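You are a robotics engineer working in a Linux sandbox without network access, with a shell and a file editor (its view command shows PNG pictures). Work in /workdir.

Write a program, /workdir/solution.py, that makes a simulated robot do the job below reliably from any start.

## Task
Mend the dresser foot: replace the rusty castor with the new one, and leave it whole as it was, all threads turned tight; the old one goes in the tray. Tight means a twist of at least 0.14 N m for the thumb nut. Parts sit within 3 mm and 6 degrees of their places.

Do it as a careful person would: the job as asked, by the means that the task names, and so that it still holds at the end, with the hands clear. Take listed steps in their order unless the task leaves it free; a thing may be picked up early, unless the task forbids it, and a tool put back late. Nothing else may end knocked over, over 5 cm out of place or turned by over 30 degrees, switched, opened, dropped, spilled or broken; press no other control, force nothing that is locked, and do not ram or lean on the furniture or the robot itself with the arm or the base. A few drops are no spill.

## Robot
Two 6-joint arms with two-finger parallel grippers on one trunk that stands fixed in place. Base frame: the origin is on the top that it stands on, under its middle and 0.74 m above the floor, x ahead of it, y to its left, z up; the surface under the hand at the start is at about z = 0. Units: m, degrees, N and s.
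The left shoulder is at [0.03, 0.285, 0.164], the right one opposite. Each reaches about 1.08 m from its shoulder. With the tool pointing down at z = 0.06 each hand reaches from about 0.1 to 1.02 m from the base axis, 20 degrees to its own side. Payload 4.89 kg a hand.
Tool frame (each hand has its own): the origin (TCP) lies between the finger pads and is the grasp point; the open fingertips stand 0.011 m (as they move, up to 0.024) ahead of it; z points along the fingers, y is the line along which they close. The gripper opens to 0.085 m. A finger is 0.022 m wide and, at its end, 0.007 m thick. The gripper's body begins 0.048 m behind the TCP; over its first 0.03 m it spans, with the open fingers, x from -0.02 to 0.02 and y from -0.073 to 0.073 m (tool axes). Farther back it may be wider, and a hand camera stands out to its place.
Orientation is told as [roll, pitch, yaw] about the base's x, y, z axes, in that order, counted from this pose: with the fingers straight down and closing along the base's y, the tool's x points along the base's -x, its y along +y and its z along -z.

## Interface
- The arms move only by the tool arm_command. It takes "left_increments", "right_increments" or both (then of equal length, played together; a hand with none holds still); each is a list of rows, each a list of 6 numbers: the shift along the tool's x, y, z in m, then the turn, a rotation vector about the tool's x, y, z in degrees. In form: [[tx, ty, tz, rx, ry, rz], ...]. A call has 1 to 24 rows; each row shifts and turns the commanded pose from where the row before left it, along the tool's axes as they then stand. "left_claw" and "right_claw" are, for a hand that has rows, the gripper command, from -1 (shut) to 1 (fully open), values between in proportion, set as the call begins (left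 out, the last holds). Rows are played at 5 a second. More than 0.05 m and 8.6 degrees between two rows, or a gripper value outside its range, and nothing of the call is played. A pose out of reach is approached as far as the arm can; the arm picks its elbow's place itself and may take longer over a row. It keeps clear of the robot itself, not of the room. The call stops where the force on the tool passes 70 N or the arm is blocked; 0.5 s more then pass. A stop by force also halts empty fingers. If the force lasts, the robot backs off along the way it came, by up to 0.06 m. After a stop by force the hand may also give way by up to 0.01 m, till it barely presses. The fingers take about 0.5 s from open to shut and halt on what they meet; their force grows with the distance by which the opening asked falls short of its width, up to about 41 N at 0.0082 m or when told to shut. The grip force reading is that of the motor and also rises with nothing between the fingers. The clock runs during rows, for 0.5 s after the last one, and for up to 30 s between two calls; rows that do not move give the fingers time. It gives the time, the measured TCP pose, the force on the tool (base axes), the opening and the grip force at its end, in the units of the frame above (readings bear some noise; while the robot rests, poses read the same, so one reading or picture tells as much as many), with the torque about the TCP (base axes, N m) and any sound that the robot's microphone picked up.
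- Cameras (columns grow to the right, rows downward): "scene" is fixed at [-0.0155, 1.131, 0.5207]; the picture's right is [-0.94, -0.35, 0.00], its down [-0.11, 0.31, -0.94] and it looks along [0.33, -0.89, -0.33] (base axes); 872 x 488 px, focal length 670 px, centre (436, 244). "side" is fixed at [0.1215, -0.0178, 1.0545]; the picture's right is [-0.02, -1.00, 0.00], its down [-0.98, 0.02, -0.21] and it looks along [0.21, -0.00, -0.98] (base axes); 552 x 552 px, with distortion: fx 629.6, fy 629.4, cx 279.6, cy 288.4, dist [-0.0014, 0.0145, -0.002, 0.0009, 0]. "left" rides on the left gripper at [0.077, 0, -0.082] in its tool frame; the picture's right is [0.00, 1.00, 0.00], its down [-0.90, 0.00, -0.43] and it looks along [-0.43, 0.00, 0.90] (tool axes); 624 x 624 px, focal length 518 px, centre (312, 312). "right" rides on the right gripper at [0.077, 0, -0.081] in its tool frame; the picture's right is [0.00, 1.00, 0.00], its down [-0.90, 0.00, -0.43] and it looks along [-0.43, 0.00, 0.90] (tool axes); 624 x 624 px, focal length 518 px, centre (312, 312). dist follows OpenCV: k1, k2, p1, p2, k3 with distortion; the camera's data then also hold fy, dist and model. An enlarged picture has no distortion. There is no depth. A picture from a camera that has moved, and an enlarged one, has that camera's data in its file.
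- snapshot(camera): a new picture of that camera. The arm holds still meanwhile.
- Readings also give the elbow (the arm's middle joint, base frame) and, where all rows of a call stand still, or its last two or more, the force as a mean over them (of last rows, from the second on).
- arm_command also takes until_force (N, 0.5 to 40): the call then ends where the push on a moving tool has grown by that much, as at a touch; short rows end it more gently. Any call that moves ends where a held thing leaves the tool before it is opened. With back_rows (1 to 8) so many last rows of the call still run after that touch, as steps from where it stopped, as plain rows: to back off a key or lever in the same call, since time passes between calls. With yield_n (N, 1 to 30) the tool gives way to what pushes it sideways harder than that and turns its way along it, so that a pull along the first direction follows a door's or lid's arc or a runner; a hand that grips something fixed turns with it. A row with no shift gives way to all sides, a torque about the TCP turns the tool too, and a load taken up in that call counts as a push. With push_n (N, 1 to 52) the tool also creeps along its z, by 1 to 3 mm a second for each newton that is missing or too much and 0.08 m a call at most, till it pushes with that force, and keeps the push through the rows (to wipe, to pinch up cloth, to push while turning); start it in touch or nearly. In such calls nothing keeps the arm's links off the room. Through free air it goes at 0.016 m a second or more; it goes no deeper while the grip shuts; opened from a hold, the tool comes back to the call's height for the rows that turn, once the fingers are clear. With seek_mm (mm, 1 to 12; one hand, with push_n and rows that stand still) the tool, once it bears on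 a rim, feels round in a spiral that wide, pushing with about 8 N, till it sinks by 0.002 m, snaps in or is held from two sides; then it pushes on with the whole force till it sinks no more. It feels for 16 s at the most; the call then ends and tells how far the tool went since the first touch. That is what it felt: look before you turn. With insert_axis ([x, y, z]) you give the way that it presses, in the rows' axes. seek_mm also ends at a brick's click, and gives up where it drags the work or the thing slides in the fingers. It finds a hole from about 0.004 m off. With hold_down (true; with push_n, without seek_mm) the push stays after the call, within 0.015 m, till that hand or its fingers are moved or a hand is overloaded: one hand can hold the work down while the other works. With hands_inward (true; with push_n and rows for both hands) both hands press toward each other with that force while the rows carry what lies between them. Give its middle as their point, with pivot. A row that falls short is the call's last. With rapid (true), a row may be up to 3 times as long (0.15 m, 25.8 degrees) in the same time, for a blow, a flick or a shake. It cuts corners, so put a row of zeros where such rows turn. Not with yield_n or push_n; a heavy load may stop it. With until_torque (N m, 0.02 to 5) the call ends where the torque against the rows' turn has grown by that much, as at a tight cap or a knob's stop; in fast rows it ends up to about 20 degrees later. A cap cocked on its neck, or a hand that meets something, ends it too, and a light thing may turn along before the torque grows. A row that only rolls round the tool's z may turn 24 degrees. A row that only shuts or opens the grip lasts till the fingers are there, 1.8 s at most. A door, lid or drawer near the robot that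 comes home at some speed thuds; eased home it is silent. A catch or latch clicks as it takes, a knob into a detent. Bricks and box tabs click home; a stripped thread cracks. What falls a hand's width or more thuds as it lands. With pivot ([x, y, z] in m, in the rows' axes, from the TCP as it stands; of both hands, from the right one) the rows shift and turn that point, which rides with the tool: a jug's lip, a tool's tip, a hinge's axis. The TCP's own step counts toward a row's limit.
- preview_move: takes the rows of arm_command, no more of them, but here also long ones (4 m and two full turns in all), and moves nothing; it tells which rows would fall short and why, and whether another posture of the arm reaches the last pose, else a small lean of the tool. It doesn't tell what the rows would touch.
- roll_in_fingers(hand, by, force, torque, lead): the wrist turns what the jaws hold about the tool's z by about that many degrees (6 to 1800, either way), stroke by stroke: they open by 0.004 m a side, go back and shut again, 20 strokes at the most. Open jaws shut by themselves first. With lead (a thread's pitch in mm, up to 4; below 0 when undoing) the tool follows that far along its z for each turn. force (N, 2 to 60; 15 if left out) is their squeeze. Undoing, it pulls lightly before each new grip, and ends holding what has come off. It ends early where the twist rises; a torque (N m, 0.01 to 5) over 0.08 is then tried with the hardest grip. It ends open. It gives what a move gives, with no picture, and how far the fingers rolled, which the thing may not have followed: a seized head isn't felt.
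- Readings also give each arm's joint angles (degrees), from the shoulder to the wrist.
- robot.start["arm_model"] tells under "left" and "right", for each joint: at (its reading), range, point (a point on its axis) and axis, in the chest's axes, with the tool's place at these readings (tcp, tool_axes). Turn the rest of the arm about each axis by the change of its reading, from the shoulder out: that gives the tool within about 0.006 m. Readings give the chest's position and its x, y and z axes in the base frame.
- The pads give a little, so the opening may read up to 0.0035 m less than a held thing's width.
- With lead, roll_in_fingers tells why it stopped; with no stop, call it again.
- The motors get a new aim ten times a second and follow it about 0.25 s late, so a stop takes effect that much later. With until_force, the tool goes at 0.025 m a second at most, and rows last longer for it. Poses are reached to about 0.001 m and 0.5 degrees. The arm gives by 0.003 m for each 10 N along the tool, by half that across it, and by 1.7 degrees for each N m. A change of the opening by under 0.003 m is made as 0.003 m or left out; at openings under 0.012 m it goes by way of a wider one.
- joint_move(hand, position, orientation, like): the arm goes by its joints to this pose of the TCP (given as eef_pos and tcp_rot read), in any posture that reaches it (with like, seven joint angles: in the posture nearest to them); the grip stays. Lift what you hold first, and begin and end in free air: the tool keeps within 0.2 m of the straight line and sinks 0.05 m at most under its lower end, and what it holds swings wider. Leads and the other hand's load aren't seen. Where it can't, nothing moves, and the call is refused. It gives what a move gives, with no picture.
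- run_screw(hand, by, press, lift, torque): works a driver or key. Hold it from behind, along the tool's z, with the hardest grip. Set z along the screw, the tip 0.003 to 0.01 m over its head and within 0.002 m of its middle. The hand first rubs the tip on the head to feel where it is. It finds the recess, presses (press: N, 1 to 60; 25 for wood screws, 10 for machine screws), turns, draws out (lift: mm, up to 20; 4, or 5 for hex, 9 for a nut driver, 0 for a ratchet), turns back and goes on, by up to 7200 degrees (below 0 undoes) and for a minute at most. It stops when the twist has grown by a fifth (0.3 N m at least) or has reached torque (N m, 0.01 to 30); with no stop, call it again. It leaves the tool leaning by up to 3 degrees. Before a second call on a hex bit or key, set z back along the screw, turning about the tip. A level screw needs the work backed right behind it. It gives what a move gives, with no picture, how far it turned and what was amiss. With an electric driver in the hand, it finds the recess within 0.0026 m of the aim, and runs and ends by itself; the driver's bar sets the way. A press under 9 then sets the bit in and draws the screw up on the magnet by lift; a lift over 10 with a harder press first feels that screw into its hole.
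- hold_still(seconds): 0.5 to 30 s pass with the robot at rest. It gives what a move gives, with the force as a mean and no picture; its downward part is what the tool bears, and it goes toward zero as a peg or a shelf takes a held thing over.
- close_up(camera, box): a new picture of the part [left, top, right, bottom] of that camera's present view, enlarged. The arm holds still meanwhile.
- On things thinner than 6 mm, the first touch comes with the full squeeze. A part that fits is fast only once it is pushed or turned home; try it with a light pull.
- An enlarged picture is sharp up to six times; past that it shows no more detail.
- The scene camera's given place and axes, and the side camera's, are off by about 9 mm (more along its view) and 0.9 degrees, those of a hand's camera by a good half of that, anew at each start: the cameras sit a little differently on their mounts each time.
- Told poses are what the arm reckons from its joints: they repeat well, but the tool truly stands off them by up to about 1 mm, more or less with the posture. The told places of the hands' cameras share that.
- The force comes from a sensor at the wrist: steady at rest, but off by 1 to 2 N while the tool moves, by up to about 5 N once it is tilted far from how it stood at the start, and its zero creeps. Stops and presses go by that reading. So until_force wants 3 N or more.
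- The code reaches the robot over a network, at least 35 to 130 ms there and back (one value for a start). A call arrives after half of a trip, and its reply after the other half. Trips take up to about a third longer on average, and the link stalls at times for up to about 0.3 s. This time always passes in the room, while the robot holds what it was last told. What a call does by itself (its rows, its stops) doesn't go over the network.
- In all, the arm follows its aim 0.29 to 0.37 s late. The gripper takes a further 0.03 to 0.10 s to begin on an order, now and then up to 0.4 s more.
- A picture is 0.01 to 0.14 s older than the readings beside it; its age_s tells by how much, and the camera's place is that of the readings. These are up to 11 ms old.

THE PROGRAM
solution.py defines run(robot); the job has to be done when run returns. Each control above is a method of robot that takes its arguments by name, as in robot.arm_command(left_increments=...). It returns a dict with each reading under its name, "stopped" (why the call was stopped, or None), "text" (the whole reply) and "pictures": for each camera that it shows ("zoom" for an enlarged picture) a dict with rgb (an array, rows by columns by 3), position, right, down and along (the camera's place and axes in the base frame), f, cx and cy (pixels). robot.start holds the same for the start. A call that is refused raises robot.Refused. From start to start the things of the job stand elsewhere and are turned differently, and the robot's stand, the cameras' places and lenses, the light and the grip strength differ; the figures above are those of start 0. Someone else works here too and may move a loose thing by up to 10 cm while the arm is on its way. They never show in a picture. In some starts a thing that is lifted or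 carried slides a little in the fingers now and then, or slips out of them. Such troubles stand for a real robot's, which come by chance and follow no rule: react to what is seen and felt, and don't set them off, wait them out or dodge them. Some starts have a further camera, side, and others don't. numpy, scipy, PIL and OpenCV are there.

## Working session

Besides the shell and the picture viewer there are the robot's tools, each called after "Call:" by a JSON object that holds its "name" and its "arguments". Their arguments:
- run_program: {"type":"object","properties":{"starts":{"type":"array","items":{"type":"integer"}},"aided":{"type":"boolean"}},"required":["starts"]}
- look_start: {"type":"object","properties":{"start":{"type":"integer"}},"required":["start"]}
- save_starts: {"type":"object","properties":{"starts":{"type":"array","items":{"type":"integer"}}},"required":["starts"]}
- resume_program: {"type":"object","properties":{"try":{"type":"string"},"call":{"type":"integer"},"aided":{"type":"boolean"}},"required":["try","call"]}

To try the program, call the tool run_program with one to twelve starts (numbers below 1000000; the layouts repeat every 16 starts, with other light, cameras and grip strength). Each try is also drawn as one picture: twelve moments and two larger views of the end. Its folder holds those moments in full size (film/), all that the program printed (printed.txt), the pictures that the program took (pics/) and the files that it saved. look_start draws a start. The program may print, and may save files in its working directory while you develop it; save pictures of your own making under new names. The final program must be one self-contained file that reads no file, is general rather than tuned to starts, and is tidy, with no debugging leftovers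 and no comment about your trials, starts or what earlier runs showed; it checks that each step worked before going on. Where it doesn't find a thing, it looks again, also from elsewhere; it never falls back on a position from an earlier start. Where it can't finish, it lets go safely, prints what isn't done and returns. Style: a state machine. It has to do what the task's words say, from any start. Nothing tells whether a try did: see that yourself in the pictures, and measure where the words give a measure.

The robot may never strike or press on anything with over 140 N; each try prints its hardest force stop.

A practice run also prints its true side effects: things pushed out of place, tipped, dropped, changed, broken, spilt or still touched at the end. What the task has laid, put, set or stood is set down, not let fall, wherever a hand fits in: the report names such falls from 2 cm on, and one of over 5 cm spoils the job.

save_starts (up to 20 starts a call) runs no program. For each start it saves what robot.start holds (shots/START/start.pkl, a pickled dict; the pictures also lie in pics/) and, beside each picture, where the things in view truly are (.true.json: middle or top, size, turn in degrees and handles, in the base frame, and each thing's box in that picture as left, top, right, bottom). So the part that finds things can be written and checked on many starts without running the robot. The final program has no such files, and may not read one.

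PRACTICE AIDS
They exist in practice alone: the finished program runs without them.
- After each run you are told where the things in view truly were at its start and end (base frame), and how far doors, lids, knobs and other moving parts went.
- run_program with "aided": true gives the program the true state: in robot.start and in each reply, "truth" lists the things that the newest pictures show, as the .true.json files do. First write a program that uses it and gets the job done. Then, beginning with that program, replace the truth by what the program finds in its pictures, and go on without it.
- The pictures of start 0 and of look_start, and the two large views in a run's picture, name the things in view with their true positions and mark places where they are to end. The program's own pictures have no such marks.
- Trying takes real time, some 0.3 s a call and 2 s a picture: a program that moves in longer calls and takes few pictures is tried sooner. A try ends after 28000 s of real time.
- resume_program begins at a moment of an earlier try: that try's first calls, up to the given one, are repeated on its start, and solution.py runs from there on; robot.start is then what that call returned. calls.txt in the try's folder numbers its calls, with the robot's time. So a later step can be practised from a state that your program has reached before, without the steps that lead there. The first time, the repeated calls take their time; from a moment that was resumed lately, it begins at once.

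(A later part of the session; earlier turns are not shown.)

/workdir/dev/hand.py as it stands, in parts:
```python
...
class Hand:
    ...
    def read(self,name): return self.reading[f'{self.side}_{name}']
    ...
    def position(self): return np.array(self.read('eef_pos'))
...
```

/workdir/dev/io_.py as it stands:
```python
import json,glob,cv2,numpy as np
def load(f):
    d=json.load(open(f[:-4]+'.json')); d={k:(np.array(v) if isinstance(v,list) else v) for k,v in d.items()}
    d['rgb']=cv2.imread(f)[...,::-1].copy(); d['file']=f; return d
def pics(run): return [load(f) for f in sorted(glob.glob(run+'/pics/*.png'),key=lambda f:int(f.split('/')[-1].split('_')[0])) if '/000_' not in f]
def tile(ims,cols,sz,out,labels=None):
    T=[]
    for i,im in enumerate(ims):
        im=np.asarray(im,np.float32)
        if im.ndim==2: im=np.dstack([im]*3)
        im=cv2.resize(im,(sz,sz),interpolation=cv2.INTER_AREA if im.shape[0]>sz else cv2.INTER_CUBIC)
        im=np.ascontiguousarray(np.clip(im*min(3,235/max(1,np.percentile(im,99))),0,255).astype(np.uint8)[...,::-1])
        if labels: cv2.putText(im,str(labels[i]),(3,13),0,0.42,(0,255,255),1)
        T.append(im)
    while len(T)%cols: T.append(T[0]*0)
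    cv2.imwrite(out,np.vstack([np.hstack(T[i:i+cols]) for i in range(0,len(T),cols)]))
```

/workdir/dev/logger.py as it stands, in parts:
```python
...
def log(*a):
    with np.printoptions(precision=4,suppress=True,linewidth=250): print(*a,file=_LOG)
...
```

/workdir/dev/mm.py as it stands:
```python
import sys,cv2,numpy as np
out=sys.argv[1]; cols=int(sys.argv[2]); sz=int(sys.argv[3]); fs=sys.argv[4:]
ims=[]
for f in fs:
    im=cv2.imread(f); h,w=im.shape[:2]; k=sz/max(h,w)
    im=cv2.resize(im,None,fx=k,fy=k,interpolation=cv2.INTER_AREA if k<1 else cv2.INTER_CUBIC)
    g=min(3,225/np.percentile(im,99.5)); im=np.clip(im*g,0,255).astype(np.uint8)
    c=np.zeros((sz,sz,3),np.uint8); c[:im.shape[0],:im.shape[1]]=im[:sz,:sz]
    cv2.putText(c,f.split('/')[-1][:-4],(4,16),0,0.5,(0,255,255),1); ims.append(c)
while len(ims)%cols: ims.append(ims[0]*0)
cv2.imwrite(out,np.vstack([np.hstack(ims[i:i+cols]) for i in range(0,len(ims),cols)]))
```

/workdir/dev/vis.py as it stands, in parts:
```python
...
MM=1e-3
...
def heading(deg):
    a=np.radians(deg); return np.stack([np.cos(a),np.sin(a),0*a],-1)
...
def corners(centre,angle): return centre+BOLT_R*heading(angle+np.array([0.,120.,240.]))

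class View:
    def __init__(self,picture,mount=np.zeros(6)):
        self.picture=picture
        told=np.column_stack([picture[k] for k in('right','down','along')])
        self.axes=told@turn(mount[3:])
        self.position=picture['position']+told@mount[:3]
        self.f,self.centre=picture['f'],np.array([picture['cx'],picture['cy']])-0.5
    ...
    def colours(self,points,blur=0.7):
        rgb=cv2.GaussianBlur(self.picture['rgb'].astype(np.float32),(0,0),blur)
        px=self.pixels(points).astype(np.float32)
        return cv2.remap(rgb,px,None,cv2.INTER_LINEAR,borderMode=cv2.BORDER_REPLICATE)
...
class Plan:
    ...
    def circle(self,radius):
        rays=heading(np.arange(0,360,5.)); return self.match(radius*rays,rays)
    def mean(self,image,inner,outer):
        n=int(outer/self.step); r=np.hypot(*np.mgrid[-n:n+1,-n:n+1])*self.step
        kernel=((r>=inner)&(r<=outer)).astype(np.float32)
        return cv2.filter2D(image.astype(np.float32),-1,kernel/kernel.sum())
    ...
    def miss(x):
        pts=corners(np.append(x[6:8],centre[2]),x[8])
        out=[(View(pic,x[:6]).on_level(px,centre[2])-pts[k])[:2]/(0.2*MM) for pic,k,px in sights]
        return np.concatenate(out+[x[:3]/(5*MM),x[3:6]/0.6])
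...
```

```bash
cd /workdir
ls runs/006_start0/pics/*.png | tail -24 | tr '\n' ' '; python3 dev/mm.py pics/a.png 4 400 $(ls runs/006_start0/pics/*.png | tail -16)
```

```text
runs/006_start0/pics/260_right.png runs/006_start0/pics/264_right.png runs/006_start0/pics/267_right.png runs/006_start0/pics/269_right.png runs/006_start0/pics/272_right.png runs/006_start0/pics/277_right.png runs/006_start0/pics/281_right.png runs/006_start0/pics/284_right.png runs/006_start0/pics/291_right.png runs/006_start0/pics/295_right.png runs/006_start0/pics/297_right.png runs/006_start0/pics/299_right.png runs/006_start0/pics/300_zoom.png runs/006_start0/pics/302_right.png runs/006_start0/pics/305_right.png runs/006_start0/pics/308_right.png runs/006_start0/pics/310_right.png runs/006_start0/pics/319_right.png runs/006_start0/pics/324_right.png runs/006_start0/pics/327_right.png runs/006_start0/pics/330_right.png runs/006_start0/pics/333_right.png runs/006_start0/pics/335_right.png runs/006_start0/pics/337_right.png 
```

View /workdir/pics/a.png

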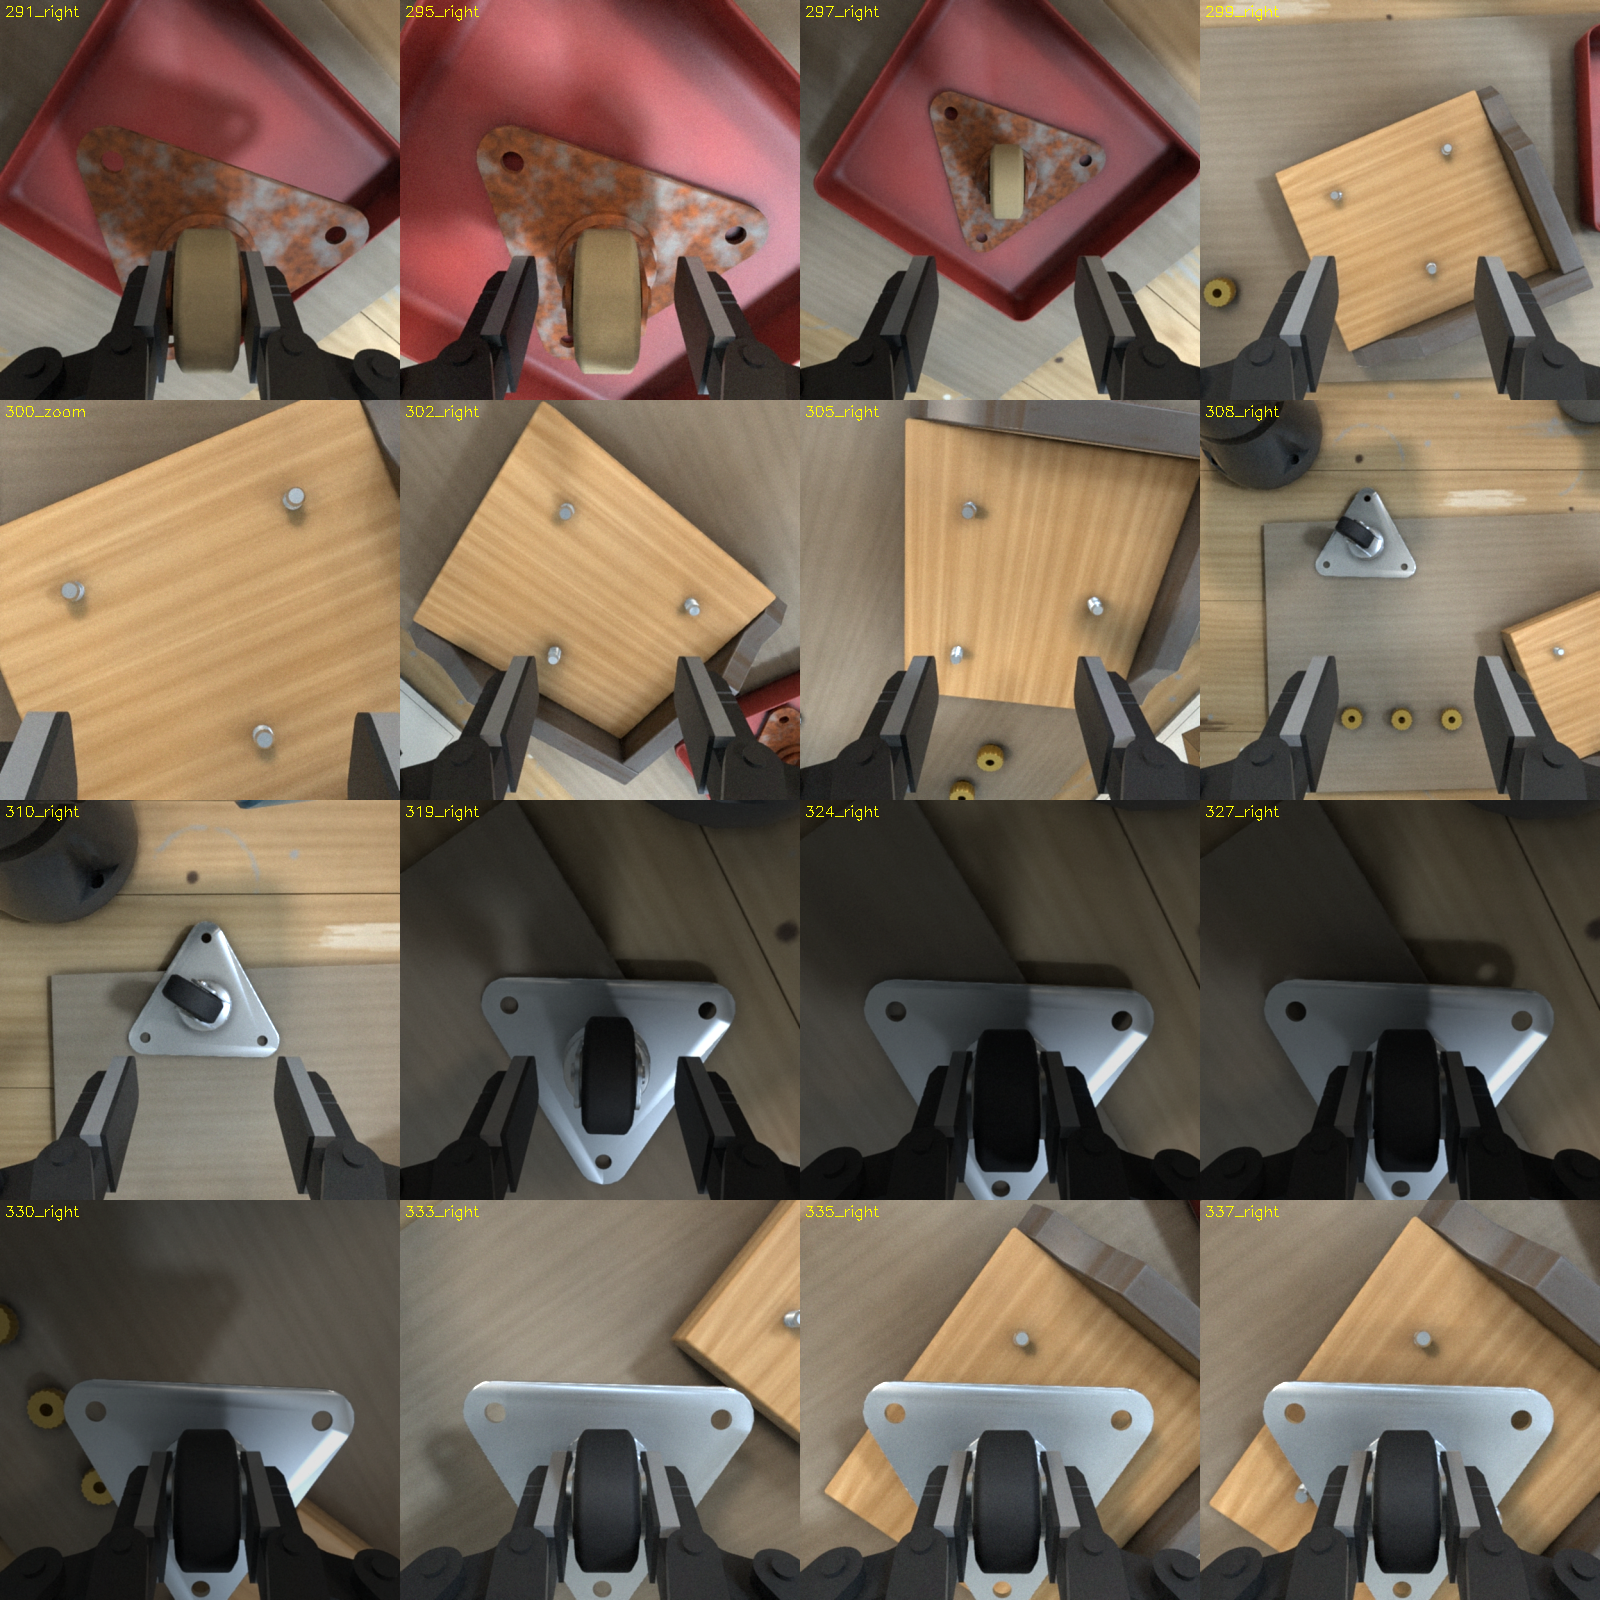

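```bash
cd /workdir && cat > dev/t4.py <<'E'
import sys,re,glob
sys.path.insert(0,'dev')
from vis import *
from io_ import *
ims=[];lab=[]
for s in (0,9,4):
    run=f'runs/006_start{s}'
    L=[l for l in open(run+'/log.txt') if l.startswith('SURVEY')][0]
    nums=[float(x) for x in re.findall(r'-?\d+\.\d*(?:e-?\d+)?',L)]
    mount,c,a=np.array(nums[:6]),np.array(nums[6:9]),nums[9]
    P=pics(run); z=[i for i,p in enumerate(P) if 'zoom' in p['file']][0]
    for p in (P[z-1],P[z+1],P[z+2]):
        v=View(p,mount)
        for g in corners(np.append(c[:2],0.062),a):
            pl=Plan(v,g,0.012,0.1*MM); ims.append(pl.rgb); lab.append(p['file'][-13:-10])
tile(ims,9,170,'pics/a.png',lab)
E
python3 dev/t4.py; grep -A22 -m1 'OFF? None' runs/006_start9/log.txt | grep -v TRUTH | cut -c1-170; ls runs/006_start9/pics | head -40 | tr '\n' ' '
```

```text
OFF? None
#73 snapshot 
#74 t142.8 2r  [0.3388, 0.0319, 0.1505] [0.2, 0.0, 139.8] F [0.3, 0.2, -0.4] T [-0.02, 0.03, 0.0] g 0.0248 41.9 
#75 t144.9 7r  [0.4205, -0.128, 0.15] [0.1, -0.1, 89.9] F [0.6, 0.5, 0.3] T [-0.07, 0.08, 0.0] g 0.0248 41.6 
#76 t146.2 3r  [0.4198, -0.1278, 0.0521] [-0.2, -0.1, 90.0] F [0.1, 0.0, 0.1] T [0.01, 0.0, 0.03] g 0.0248 42.1 
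#77 snapshot 
#78 t147.6 1r {'until_force': 4} [0.4205, -0.1278, 0.0432] [-0.1, -0.1, 90.0] F [0.1, 0.1, 0.9] T [-0.02, 0.03, 0.02] g 0.0248 41.8 stopped in row 1 (right hand): the for
#79 t148.6 1r {'right_claw': -0.059} [0.4204, -0.1278, 0.0431] [-0.1, -0.1, 90.0] F [0.07, 0.27, 0.56] T [-0.02, 0.0, 0.02] g 0.0404 0.1 
#80 snapshot 
#81 t149.5 1r  [0.42, -0.1278, 0.0698] [-0.2, -0.1, 90.0] F [-0.1, 0.1, -0.7] T [-0.01, -0.02, 0.0] g 0.0404 0.0 
#82 snapshot 
#83 t150.7 2r {'right_claw': -0.153} [0.4197, -0.1279, 0.1501] [-0.1, -0.1, 90.0] F [-0.3, 0.1, -0.5] T [-0.01, -0.05, -0.01] g 0.0364 0.0 
#84 t152.9 7r  [0.2641, 0.0943, 0.1497] [-0.1, 0.0, 47.6] F [-0.1, -0.5, 0.4] T [0.1, -0.03, 0.02] g 0.0364 0.0 
#85 t153.7 1r  [0.2647, 0.0938, 0.1066] [0.0, 0.0, 47.6] F [0.4, 0.6, 0.4] T [-0.08, 0.04, 0.02] g 0.0364 0.1 
#86 snapshot 
NUT [0.2648 0.0946 0.067 ] 0.9791666666666666 [ 0.     -0.0001]
#87 t155.4 1r {'until_force': 5} [0.2648, 0.0943, 0.0838] [0.0, 0.0, 47.6] F [-0.5, 0.4, 0.8] T [-0.05, -0.09, 0.03] g 0.0364 0.0 
#88 t156.4 2r  [0.2648, 0.0943, 0.084] [0.0, 0.0, 47.6] F [-0.52, 0.45, 0.77] T [-0.04, -0.12, 0.03] g 0.0364 0.1 
000_left.json 000_left.png 000_right.json 000_right.png 000_scene.json 000_scene.png 000_side.json 000_side.png 006_right.json 006_right.png 008_right.json 008_right.png 010_right.json 010_right.png 013_right.json 013_right.png 015_right.json 015_right.png 017_right.json 017_right.png 021_right.json 021_right.png 026_right.json 026_right.png 029_right.json 029_right.png 033_right.json 033_right.png 048_right.json 048_right.png 062_right.json 062_right.png 076_right.json 076_right.png 092_right.json 092_right.png 097_right.json 097_right.png 100_right.json 100_right.png 
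```

View /workdir/pics/a.png

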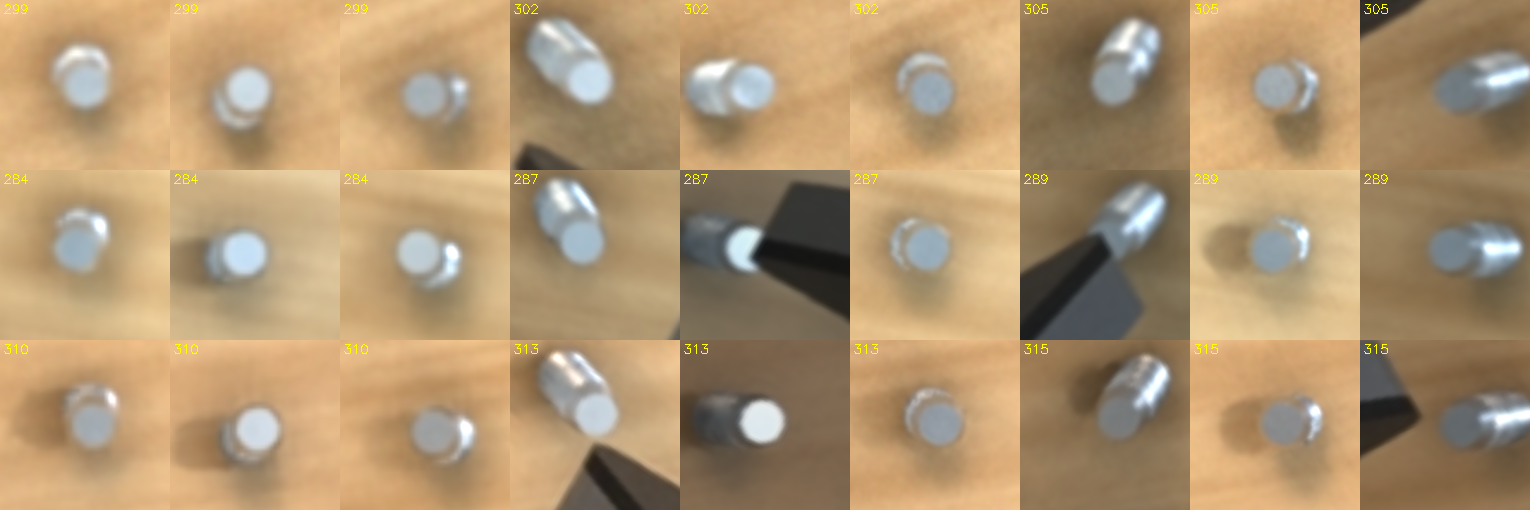

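```bash
cd /workdir && ls runs/006_start9/pics/*.png | sed -n 11,22p | tr '\n' ' '; python3 dev/mm.py pics/a.png 3 520 runs/006_start9/pics/{021,026,092,097,100}_right.png runs/006_start9/pics/076_right.png
```

```text
runs/006_start9/pics/021_right.png runs/006_start9/pics/026_right.png runs/006_start9/pics/029_right.png runs/006_start9/pics/033_right.png runs/006_start9/pics/048_right.png runs/006_start9/pics/062_right.png runs/006_start9/pics/076_right.png runs/006_start9/pics/092_right.png runs/006_start9/pics/097_right.png runs/006_start9/pics/100_right.png runs/006_start9/pics/102_right.png runs/006_start9/pics/107_right.png 
```

View /workdir/pics/a.png

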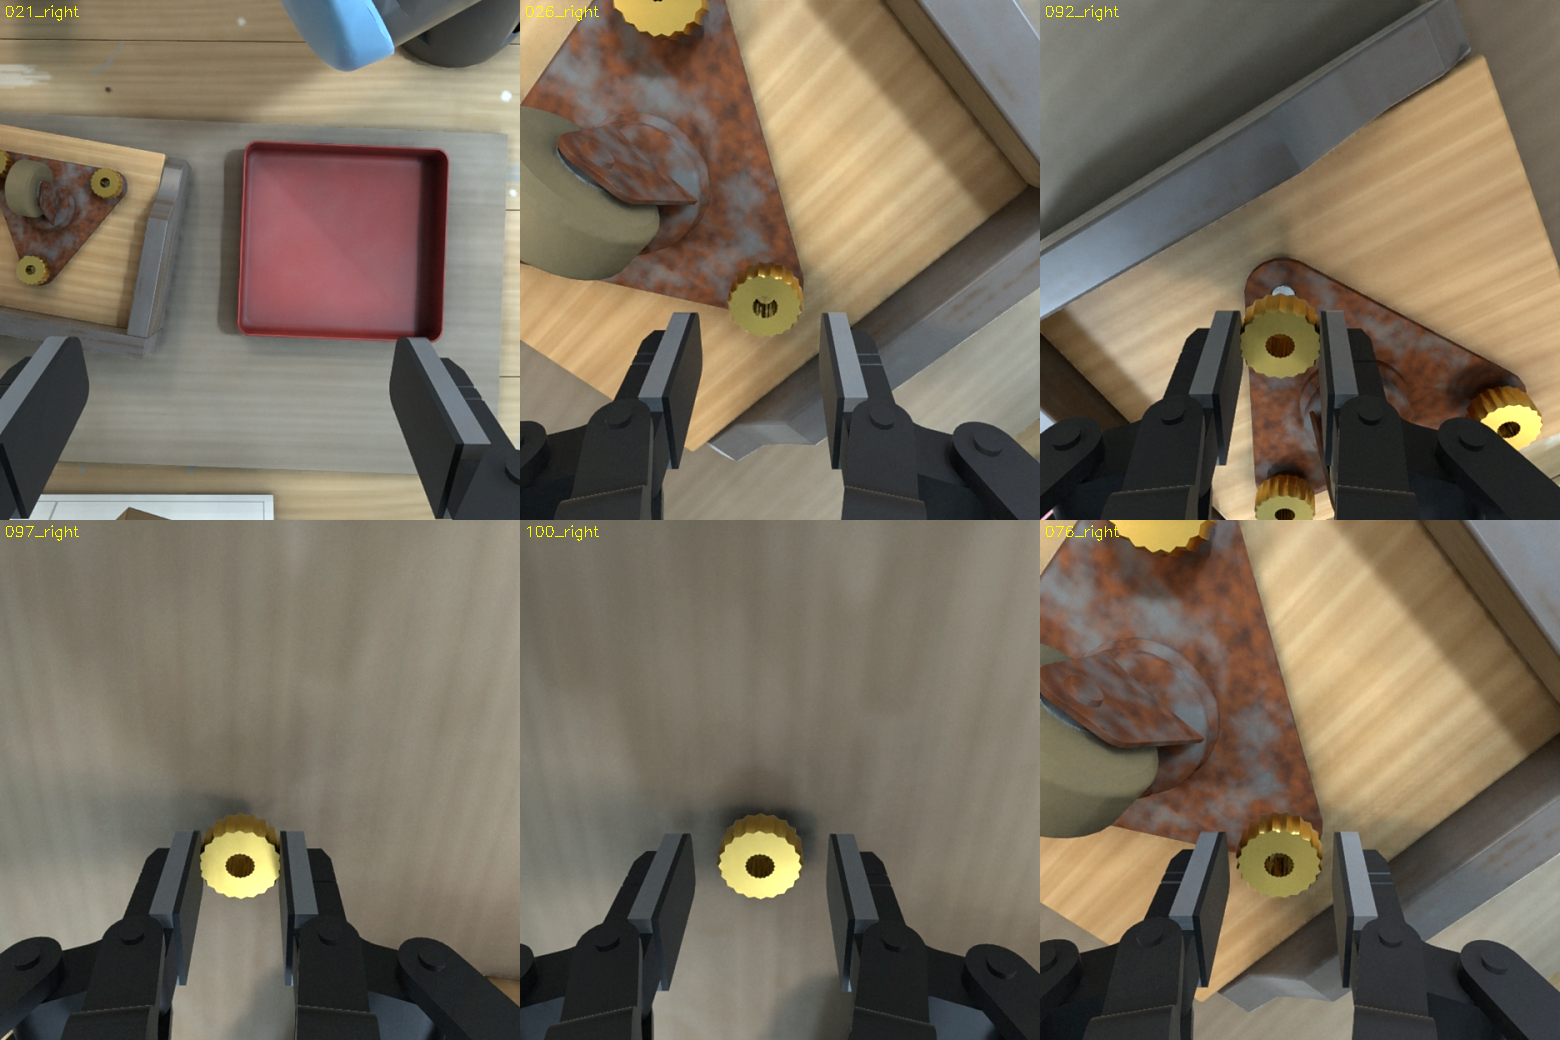

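```bash
cd /workdir && cat > dev/t5.py <<'E'
import sys,re,glob
sys.path.insert(0,'dev')
from vis import *
from io_ import *
ims=[]
for s in (0,9,3):
    run=f'runs/006_start{s}'
    L=[l for l in open(run+'/log.txt') if l.startswith('SURVEY')][0]
    nums=[float(x) for x in re.findall(r'-?\d+\.\d*(?:e-?\d+)?',L)]
    mount,c,a=np.array(nums[:6]),np.array(nums[6:9]),nums[9]
    P=pics(run); v=View(P[1],mount)
    for z in (0.049,0.071):
        f,l=np.meshgrid(np.arange(.13,-.13,-.0005),np.arange(.13,-.13,-.0005),indexing='ij')
        pts=np.append(c[:2],z)+f[...,None]*heading(a)+l[...,None]*heading(a+90)
        im=v.colours(pts).copy()
        im[20::40,::3]=255; im[::3,20::40]=255
        for ff,ll in ((70,-55),(28,62),(25,-64)): cv2.circle(im,(int((130-ll)*2),int((130-ff)*2)),25,(0,0,255),1)
        ims.append(im)
tile(ims[::2]+ims[1::2],3,520,'pics/a.png')
E
python3 dev/t5.py
```

```text
(no output)
```

View /workdir/pics/a.png

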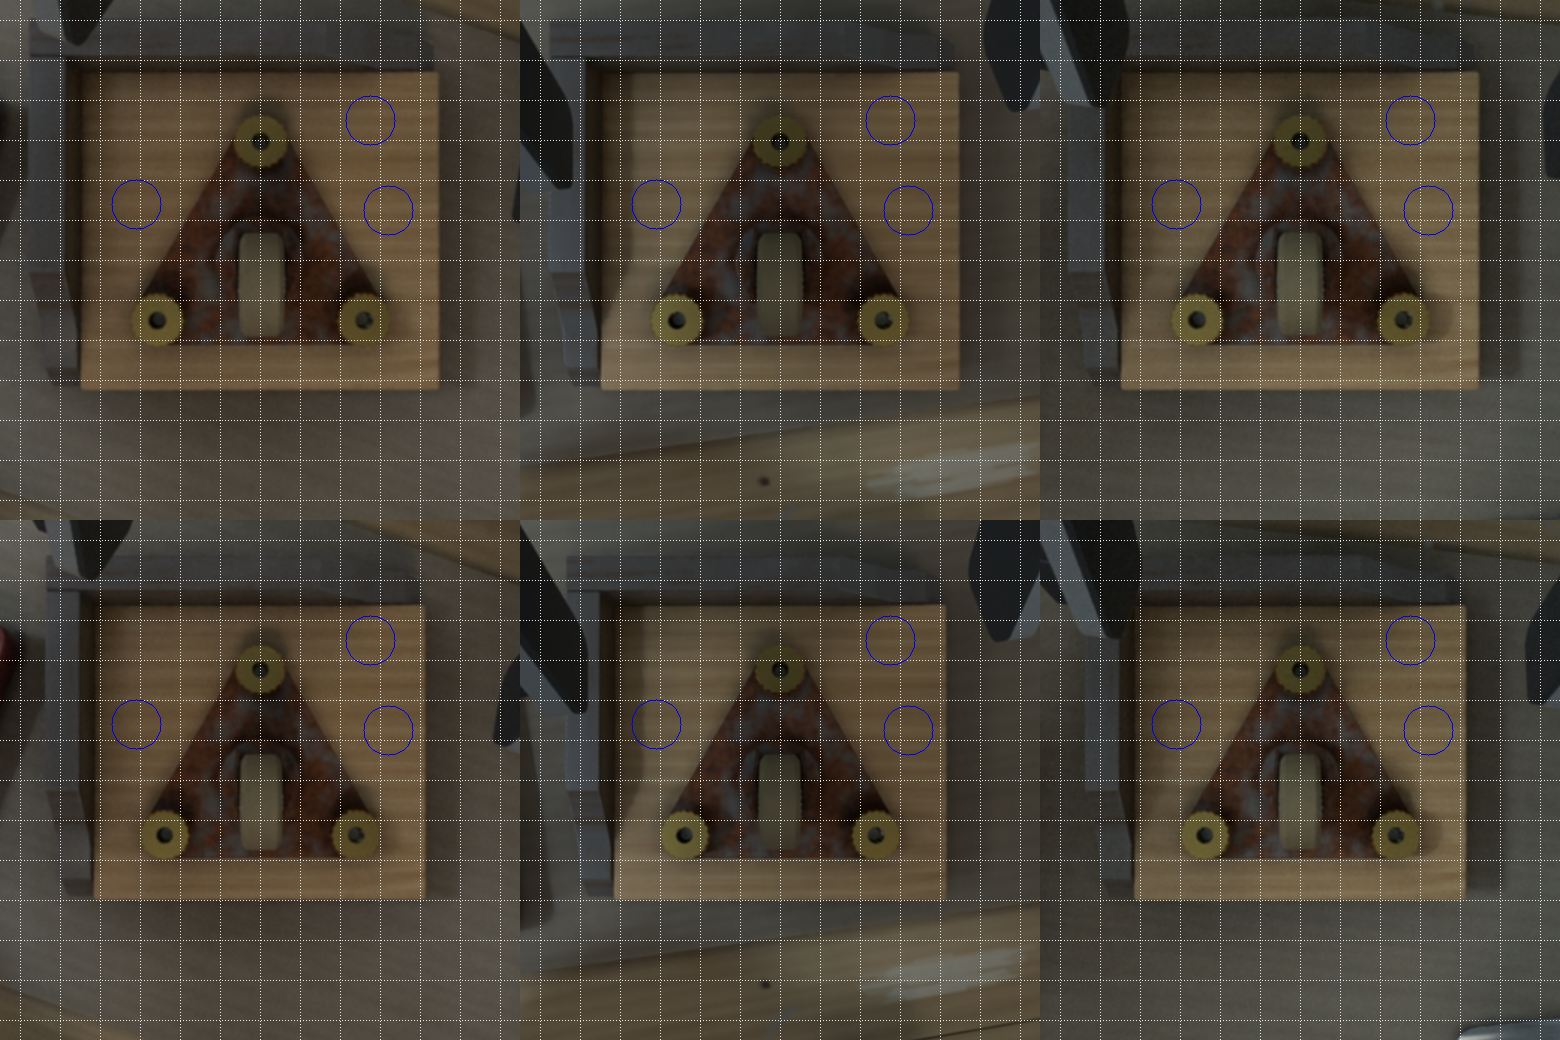

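```bash
cd /workdir
mkdir -p src && cat > src/a_shapes.py <<'E'
"""Mend the dresser foot: swap its rusty castor for the new one.

The right arm folds out of the way and the left arm does the work, guided by
its own camera. Lengths are in metres and angles in degrees, in the base frame.
"""
import itertools

import cv2
import numpy as np
from scipy.optimize import least_squares
from scipy.spatial.transform import Rotation

MM = 0.001
UP = np.array([0., 0., 1.])

# The parts.
NUT_R, NUT_H, BORE_R, PITCH = 0.012, 0.015, 0.0041, 0.00125
STUD_TIP_R, BOLT_R = 0.0031, 0.056
PLATE_T, CORNER_R, HOLE_R = 0.003, 0.014, 0.0042
WHEEL_R, WHEEL_W, TRAIL, AXLE_H = 0.022, 0.0175, 0.010, 0.041
WOOD_AHEAD, WOOD_BEHIND, WOOD_SIDE, RIM_W = 0.095, 0.065, 0.090, 0.018

# Heights above the table.
BOARD_Z, TRAY_FLOOR_Z, TRAY_RIM_Z = 0.009, 0.013, 0.037
WOOD_Z, STUD_Z, RIM_Z = 0.049, 0.062, 0.071
SEATED_Z = WOOD_Z + PLATE_T + NUT_H     # top of a nut that is home
STARTED_Z = 0.075                       # top of a nut at the start of its thread


# ---------------------------------------------------------------- geometry

def heading(angle):
    """Level unit vector(s) at this angle from the x axis."""
    angle = np.radians(angle)
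    return np.stack([np.cos(angle), np.sin(angle), 0 * angle], -1)


def bearing(vector):
    return np.degrees(np.arctan2(vector[1], vector[0]))


def wrap(angle, period=360.):
    return (angle + period / 2) % period - period / 2


def turn(rotation_vector):
    return Rotation.from_rotvec(rotation_vector, degrees=True).as_matrix()


def turn_vector(matrix):
    return Rotation.from_matrix(matrix).as_rotvec(degrees=True)


def at_height(point, z):
    return np.array([point[0], point[1], z])


def apart(a, b):
    """Level distance between points."""
    return np.linalg.norm((np.asarray(a) - b)[..., :2], axis=-1)


def corners(centre, angle):
    """The three studs of the foot, or the three holes of a plate."""
    return centre + BOLT_R * heading(angle + np.array([0., 120., 240.]))


def ring(radius, sense=1, centre=0.):
    """Points of a circular edge, and directions from the face across the edge."""
    rays = heading(np.arange(0, 360, 5.))
    return centre + radius * rays, sense * rays


def rounded(vertices, radius):
    """The same for a polygon (counter-clockwise) grown by a radius."""
    points, normals = [], []
    for a, b, c in zip(vertices, np.roll(vertices, -1, 0), np.roll(vertices, -2, 0)):
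        along = np.arange(0, 1, MM / np.linalg.norm(b - a))
        bend = np.arange(0, (bearing(c - b) - bearing(b - a)) % 360, np.degrees(MM / radius))
        points += [a + t * (b - a) for t in along] + [b] * len(bend)
        normals += [bearing(b - a) - 90 + t for t in [*0 * along, *bend]]
    normals = heading(np.array(normals))
    return np.array(points) + radius * normals, normals


# Outlines of flat faces: each is a list of edges about the face's own origin.
NUT = [ring(NUT_R), ring(BORE_R, -1)]
STUD = [ring(STUD_TIP_R)]
PLATE = [rounded(corners(0., 0.), CORNER_R)] + [ring(HOLE_R, -1, c) for c in corners(0., 0.)]
WOOD = [rounded(np.array([[WOOD_AHEAD, WOOD_SIDE, 0], [-WOOD_BEHIND, WOOD_SIDE, 0],
                          [-WOOD_BEHIND, -WOOD_SIDE, 0], [WOOD_AHEAD, -WOOD_SIDE, 0]]), 0.1 * MM)]


def wheel_points(base, angle):
    """Points on the tread of a castor whose plate rests at base."""
    around = np.radians(np.arange(0, 360, 10.))[:, None]
    spokes = np.cos(around) * heading(angle) + np.sin(around) * UP
    hub = base + TRAIL * heading(angle) + AXLE_H * UP
    return np.vstack([hub + (WHEEL_R - bevel) * spokes
                      + side * (WHEEL_W / 2 - 1.5 * MM + bevel) * heading(angle + 90)
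                      for side in (-1, 1) for bevel in (0, 1.5 * MM)])

E
cat > src/b_vision.py <<'E'

# ------------------------------------------------------------------ vision

class View:
    """A picture of the hand camera; mount corrects the camera's told pose."""

    def __init__(self, picture, mount, blinds=()):
        self.picture = picture
        told = np.column_stack([picture[name] for name in ('right', 'down', 'along')])
        self.axes = told @ turn(mount[3:])
        self.position = picture['position'] + told @ mount[:3]
        self.focal = picture['f']
        self.middle = np.array([picture['cx'], picture['cy']]) - 0.5
        self.clear = np.ones(picture['rgb'].shape[:2], np.uint8)
        self.blurred = {}
        for body in blinds:
            self.hide(body)

    def pixels(self, points):
        local = (points - self.position) @ self.axes
        flat = self.focal * local[..., :2] / np.maximum(local[..., 2:], MM)
        return (flat + self.middle).astype(np.float32)

    def on_level(self, pixel, z):
        ray = self.axes @ np.append((pixel - self.middle) / self.focal, 1.)
        return self.position + ray * (z - self.position[2]) / ray[2]

    def pixel_size(self, point):
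        return np.linalg.norm(point - self.position) / self.focal

    def hide(self, body):
        """Leave out of account what the hull of these points covers."""
        cv2.fillConvexPoly(self.clear, cv2.convexHull(self.pixels(body).astype(np.int32)), 0)

    def sees(self, grid):
        return cv2.remap(self.clear, self.pixels(grid), None, cv2.INTER_NEAREST) > 0

    def shades(self, blur=0.7):
        """The logarithm of the colours, in which edges look alike in any light."""
        blur = round(max(blur, 0.7), 1)
        if blur not in self.blurred:
            rgb = self.picture['rgb'].astype(np.float32)
            self.blurred[blur] = np.log(cv2.GaussianBlur(rgb, (0, 0), blur) + 8)
        return self.blurred[blur]

    def sample(self, image, grid):
        return cv2.remap(image, self.pixels(grid), None, cv2.INTER_LINEAR,
                         borderMode=cv2.BORDER_REPLICATE)


def edge_field(shades, faint):
    """Per pixel, the doubled direction of the gradient, weighted 0 to 1 by its strength."""
    first, second = np.gradient(shades, axis=(0, 1))
    aa, bb, ab = (first * first).sum(-1), (second * second).sum(-1), (first * second).sum(-1)
    field = np.dstack([aa - bb, 2 * ab]) / (aa + bb + faint ** 2)[..., None]
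    return field.astype(np.float32)


class Plan:
    """A square of one level as seen from straight above, made from a view."""

    def __init__(self, view, centre, half, step):
        ticks = np.arange(-half, half + step / 2, step)
        x, y = np.meshgrid(ticks, ticks, indexing='ij')
        self.points = centre + np.stack([x, y, 0 * x], -1)
        self.step = step
        self.seen = view.sees(self.points)
        self.shades = view.sample(view.shades(0.6 * step / view.pixel_size(centre)), self.points)
        self.edges = edge_field(self.shades, 0.06) * self.seen[..., None]

    def match(self, outline, angle=0.):
        """For each place, how well the edges follow the outline laid there (up to 1)."""
        points, normals = (np.vstack(part) @ turn(angle * UP).T for part in zip(*outline))
        cells = np.round(points[:, :2] / self.step).astype(int)
        half = np.abs(cells).max()
        doubled = 2 * np.arctan2(normals[:, 1], normals[:, 0])
        kernel = np.zeros((2 * half + 1, 2 * half + 1, 2), np.float32)
        np.add.at(kernel, tuple((cells + half).T),
                  np.column_stack([np.cos(doubled), np.sin(doubled)]) / len(cells))
        return sum(cv2.filter2D(self.edges[..., k], -1, kernel[..., k],
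                                borderType=cv2.BORDER_CONSTANT) for k in (0, 1))

    def best_match(self, outline, angles, allowed=True):
        """The score, place and angle at which an outline fits best."""
        found = []
        for angle in angles:
            score = self.match(outline, angle) * allowed
            cell = np.unravel_index(score.argmax(), score.shape)
            found.append((float(score[cell]), self.points[cell], float(angle)))
        return max(found, key=lambda match: match[0])

    def ring_mean(self, image, inner, outer):
        half = int(outer / self.step)
        radius = np.hypot(*np.mgrid[-half:half + 1, -half:half + 1]) * self.step
        kernel = ((radius >= inner) & (radius <= outer)).astype(np.float32)
        return cv2.filter2D(image, -1, kernel / kernel.sum())

    def peaks(self, score, least):
        """The places where a score has a peak, with the scores, best first."""
        size = 2 * int(8 * MM / self.step) + 1
        tops = (score >= cv2.dilate(score, np.ones((size, size)))) & (score > least)
        return sorted(zip(self.points[tops], score[tops]), key=lambda peak: -peak[1])[:12]

    def nuts(self, least):
        red, green, blue = np.moveaxis(self.shades, -1, 0)
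        brass = (green - blue) - 1.5 * (red - green)
        brighter = self.ring_mean(brass, 6 * MM, 10 * MM) - self.ring_mean(brass, 15 * MM, 20 * MM)
        score = 0.5 * self.match(NUT[:1]) + 0.3 * self.match(NUT[1:]) + np.clip(brighter, -0.1, 0.3)
        return self.peaks(score, least)

    def studs(self, least):
        steel = self.shades[..., 2] - self.shades[..., 0]
        bluer = self.ring_mean(steel, 0, 2.5 * MM) - self.ring_mean(steel, 5 * MM, 8 * MM)
        return self.peaks(0.7 * self.match(STUD) + np.clip(bluer, -0.1, 0.3), least)


def first_edges(view, points, normals, reach):
    """How far along each normal the first clear edge lies (NaN where there is none)."""
    ticks = np.arange(-reach - 1.5 * MM, reach, 0.1 * MM)
    grid = points[:, None] + ticks[:, None] * normals[:, None]
    slope = np.linalg.norm(np.gradient(view.sample(view.shades(), grid), axis=1), axis=-1)
    slope = cv2.GaussianBlur(slope, (7, 1), 1.2)
    near = ticks > -reach
    seen = view.sees(grid)[:, near].all(1)
    grain = np.median(slope[seen][:, ~near]) if seen.any() else 0.
    slope = slope[:, near]
    least = np.maximum(0.35 * slope.max(1, keepdims=True), 3 * grain + 0.001)
    inner = slope[:, 1:-1]
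    edge = (inner >= slope[:, :-2]) & (inner > slope[:, 2:]) & (inner > least)
    return np.where(edge.any(1) & seen, ticks[near][edge.argmax(1) + 1], np.nan), seen


def fit_outline(view, outline, centre, axes=np.eye(3), shift=(3, 3, 0), twist=(0, 0, 0), reach=1.5):
    """Refine the pose of a flat face from its edges.

    shift (mm) and twist (degrees) tell how far the pose may be off along and about the base
    axes, and reach (mm) how far from the outline its edges are sought. Returns the centre, the
    axes, and the share of the outline's visible part that lies on an edge.
    """
    points, normals = (np.vstack(part) for part in zip(*outline))
    parts = np.repeat(np.eye(len(outline)), [len(edge[0]) for edge in outline], 0)
    spread = np.r_[np.multiply(shift, MM), np.radians(twist), [0.5 * MM] * len(outline)]
    moved = np.zeros(len(spread))
    for span in (reach, reach, (reach + 1) / 2, 1.):
        arms, across = points @ axes.T, normals @ axes.T
        offsets, seen = first_edges(view, centre + arms, across, span * MM)
        found = np.isfinite(offsets)
        if found.sum() < 20:
            return centre, axes, 0.
        rays = centre + arms - view.position
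        levers = across - np.outer((across * rays).sum(1) / (rays @ axes[:, 2]), axes[:, 2])
        rows = (np.hstack([levers, np.cross(arms, levers), parts]) * spread)[found] / MM
        offsets = offsets[found] / MM
        weights = np.ones(len(offsets))
        for scale in (1., 0.6, 0.4, 0.3, 0.3, 0.3):
            weighted = rows.T * weights ** 2
            step = np.linalg.solve(weighted @ rows + 0.5 * np.eye(len(spread)),
                                   weighted @ offsets - 0.5 * moved)
            misses = offsets - rows @ step
            weights = 1 / (1 + (misses / scale) ** 2)
        moved[:6] += step[:6]
        centre = centre + (step * spread)[:3]
        axes = turn(np.degrees((step * spread)[3:6])) @ axes
    return centre, axes, (abs(misses) < 0.45).sum() / max(seen.sum(), len(seen) / 2)


def find_nut(view, guess, within):
    """The top of an upright nut near the guess and at its height, or None."""
    for top, _ in Plan(view, guess, within + 20 * MM, 0.6 * MM).nuts(0.45):
        if apart(top, guess) < within:
            top, _, quality = fit_outline(view, NUT, top)
            if quality > 0.55:
                return top
    return None


def find_stud(view, guess, within):
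    """The tip of a stud near the guess, or None."""
    for tip, _ in Plan(view, guess, within + 10 * MM, 0.4 * MM).studs(0.3):
        if apart(tip, guess) < within:
            tip, _, quality = fit_outline(view, STUD, tip, reach=1.)
            if quality > 0.6:
                return tip
    return None


def find_wheel(view, base):
    """The way in which the wheel of a castor trails, and how well that fits (up to 1)."""
    blur = max(0.5 * MM / view.pixel_size(base + AXLE_H * UP), 1.)
    field = edge_field(view.shades(blur), 0.08 / blur)

    def score(angle):
        hull = cv2.convexHull(view.pixels(wheel_points(base, angle)))[:, 0]
        hull = np.vstack([hull, hull[:1]])
        run = np.r_[0, np.cumsum(np.linalg.norm(np.diff(hull, axis=0), axis=1))]
        marks = np.linspace(0, run[-1], 120, endpoint=False)
        rim = np.column_stack([np.interp(marks, run, hull[:, k]) for k in (0, 1)])
        doubled = 2 * np.arctan2(*(np.roll(rim, -1, 0) - np.roll(rim, 1, 0)).T[::-1])
        edges = cv2.remap(field, rim[None].astype(np.float32), None, cv2.INTER_LINEAR)[0]
        return float(np.mean(edges[:, 0] * np.cos(doubled) - edges[:, 1] * np.sin(doubled)))

    quality, angle = max((score(angle), angle) for angle in np.arange(-180, 180, 1.5))
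    return angle, quality


def find_tray(view, guess):
    """The middle and the angle of the red tray if all of it shows, or None."""
    plan = Plan(view, at_height(guess, TRAY_RIM_Z), 0.26, 2 * MM)
    red, green, blue = np.moveaxis(plan.shades, -1, 0)
    mask = (((red - green) - 1.5 * abs(green - blue) > 0.25) & plan.seen).astype(np.uint8)
    mask = cv2.morphologyEx(mask, cv2.MORPH_OPEN, np.ones((3, 3)))
    for contour in cv2.findContours(mask, cv2.RETR_EXTERNAL, cv2.CHAIN_APPROX_SIMPLE)[0]:
        (column, row), size, angle = cv2.minAreaRect(contour)
        if 0.168 < min(size) * plan.step and max(size) * plan.step < 0.205:
            return plan.points[round(row), round(column)], -angle
    return None


def nut_triangle(peaks):
    """The centre and the angle of the three nuts that best match the studs, or None."""
    best, found = 0., None
    for trio in itertools.combinations(peaks, 3):
        tops = np.array([top for top, _ in trio])
        score = sum(score for _, score in trio)
        if score > best and abs(apart(tops, np.roll(tops, 1, 0)) - BOLT_R * 3 ** 0.5).max() < 5 * MM:
            best, found = score, fit_corners(dict(enumerate(tops)), tops.mean(0), None)
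    return found


def calibrate(sights, centre, angle):
    """The camera's mount and the foot's pose from sights of the three seated nuts.

    A sight is a picture, the number of a nut and its pixel. Also returns the largest miss.
    """
    def misses(x):
        tops = corners(np.append(x[6:8], SEATED_Z), x[8])
        seen = [(View(picture, x[:6]).on_level(pixel, SEATED_Z) - tops[k])[:2] / (0.2 * MM)
                for picture, k, pixel in sights]
        return np.concatenate(seen + [x[:3] / (5 * MM), x[3:6] / 0.6])

    fit = least_squares(misses, np.r_[np.zeros(6), centre[:2], angle], loss='soft_l1',
                        x_scale=[MM] * 3 + [0.1] * 3 + [MM, MM, 0.1])
    return fit.x[:6], np.append(fit.x[6:8], WOOD_Z), fit.x[8], abs(fit.fun[:-6]).max() * 0.2 * MM

E
cat > dev/t6.py <<'E'
import sys,re,glob,time
sys.path.insert(0,'dev')
exec(open('src/a_shapes.py').read()+open('src/b_vision.py').read())
from io_ import *
DOWN=np.diag([-1.,1.,-1.])
def reach(gap): return np.sqrt(0.0575**2-(gap/2-0.0057)**2)-0.0329
BACK=np.array([0,0.02,0.05,0.09]); OUT=np.array([0.008,0.015,0.032,0.048]); HALF=np.array([0.011,0.0135,0.0145,0.02])
def fingers(pos,axes,gap):
    out=[]
    for s in(-1,1):
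        for i in range(3):
            pts=np.array([[sx*(HALF[j]+.0005),s*(gap/2+o),reach(gap)-BACK[j]] for j in(i,i+1) for sx in(-1,1) for o in(0,OUT[j])])
            out.append(pos+pts@axes.T)
    return out
def tool(p):
    # tool pose from the told camera pose
    C=np.column_stack([p['right'],p['down'],p['along']]); L=np.array([[0,1,0],[-0.902,0,-0.432],[-0.432,0,0.902]]).T
    axes=C@L.T; return p['position']-axes@np.array([0.077,0,-0.0813]),axes
if __name__=='__main__':
  ims=[]
  for s in (0,9):
    run=f'runs/006_start{s}'
    L=[l for l in open(run+'/log.txt') if l.startswith('SURVEY')][0]
    nums=[float(x) for x in re.findall(r'-?\d+\.\d*(?:e-?\d+)?',L)]
    mount,c,a=np.array(nums[:6]),np.array(nums[6:9]),nums[9]
    P=pics(run); z=[i for i,p in enumerate(P) if 'zoom' in p['file']][0]
    for p in (P[z-1],P[z+1],P[z+2]):
        v=View(p,mount,fingers(*tool(p),0.05))
        print([None if (x:=find_stud(v,g,5*MM)) is None else ((x-g)[:2]*1e3).round(2).tolist() for g in corners(at_height(c,STUD_Z),a)],[round(float(q),2) for _,q in Plan(v,at_height(c,STUD_Z),.08,.4*MM).studs(0.2)][:6])
        t=time.time(); sc,x,an=Plan(v,at_height(c,WOOD_Z),.2,1.5*MM).best_match(WOOD,a+np.arange(-30,30,1.5)); print('  wood',round(sc,2),((x-c)[:2]*1e3).round(1),round(an-a,1),time.time()-t)
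    v=View(P[1],mount); print('wheel',find_wheel(v,at_height(c,WOOD_Z)),nums[11])
    for p in P[-6:]:
        pos,axes=tool(p); v=View(p,mount,fingers(pos,axes,0.025))
        wa=bearing(axes[:,0]); base=at_height(pos-0.006*heading(wa),pos[2]-0.048)
        v.hide(wheel_points(base,wa))
        sc,x,an=Plan(v,base+PLATE_T*UP,.09,.8*MM).best_match(PLATE,wa+180+np.arange(-9,9,1.))
        x2,R,q=fit_outline(v,PLATE,x,turn(an*UP),(3,3,3),(3,3,3))
        print(round(sc,2),round(q,2),(axes.T@(x2-pos)*1e3).round(2),turn_vector(turn((-wa-180)*UP)@R).round(2))
        im=p['rgb']*(0.6+0.4*v.clear[...,None])
        for e in PLATE:
            for u in v.pixels(x2+e[0]@R.T)[::3]: cv2.circle(im,tuple(int(round(k)) for k in u),0,(255,0,0))
        ims.append(im)
  tile([ims[i] for i in(0,2,5,6,8,11)],3,520,'pics/a.png')
E
python3 dev/t6.py
```

```text
[[0.33, 0.15], [0.67, -0.86], [1.43, -0.01]] [0.92, 0.85, 0.76, 0.38, 0.3, 0.3]
  wood 0.68 [ 1.  -0.5] 0.0 0.563408374786377
[[-0.45, -0.65], [0.34, -1.7], [1.18, -0.5]] [0.9, 0.89, 0.85, 0.35, 0.3, 0.3]
  wood 0.75 [-0.5 -0.5] 0.0 0.5851070880889893
[[-0.19, 1.21], [0.23, 0.08], None] [0.86, 0.79, 0.62, 0.41, 0.32, 0.3]
  wood 0.66 [-0.5  1. ] 0.0 0.5519897937774658
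wheel (np.float64(-159.0), 0.7911718661989835) -157.5
0.69 0.94 [-17.91  -0.15  40.33] [-0.04  0.45 -2.49]
0.69 0.94 [-17.96  -0.15  40.35] [-0.12  0.48 -2.53]
0.67 1.0 [-17.83  -0.12  40.  ] [-0.22  0.22 -2.55]
0.63 0.91 [-17.88  -0.25  40.05] [ 0.63  0.22 -1.73]
0.63 0.97 [-18.09  -0.22  39.87] [ 0.3   0.23 -1.8 ]
0.68 0.99 [-18.08  -0.21  39.89] [ 0.23  0.16 -1.81]
[[-0.73, -1.14], [-0.16, -1.52], [-0.37, -0.86]] [0.94, 0.9, 0.7, 0.29, 0.25, 0.24]
  wood 0.63 [ 1. -2.] 0.0 0.39775824546813965
[[-1.76, -1.77], None, [-0.84, -1.03]] [0.87, 0.83, 0.52, 0.33, 0.3, 0.29]
  wood 0.68 [-0.5 -2. ] 0.0 0.3903846740722656
[None, [-0.58, -0.47], [-0.74, 0.76]] [0.75, 0.74, 0.63, 0.35, 0.31, 0.3]
  wood 0.72 [-0.5  1. ] 0.0 0.381589412689209
wheel (np.float64(169.5), 0.6750950776357717) 169.5
0.21 0.44 [33.94 47.76 43.78] [-1.61 -0.67  1.22]
0.22 0.44 [34.34 47.6  43.69] [-1.9  -0.73  1.51]
0.2 0.45 [34.35 47.57 43.68] [-1.99 -0.87  1.67]
0.2 0.48 [35.54 46.63 44.11] [ 0.18 -1.06  3.55]
0.2 0.35 [48.16 71.56 45.78] [-1.04 -0.36  3.34]
0.2 0.52 [ 34.15 -53.13  44.02] [-4.31  3.25 -2.44]
```

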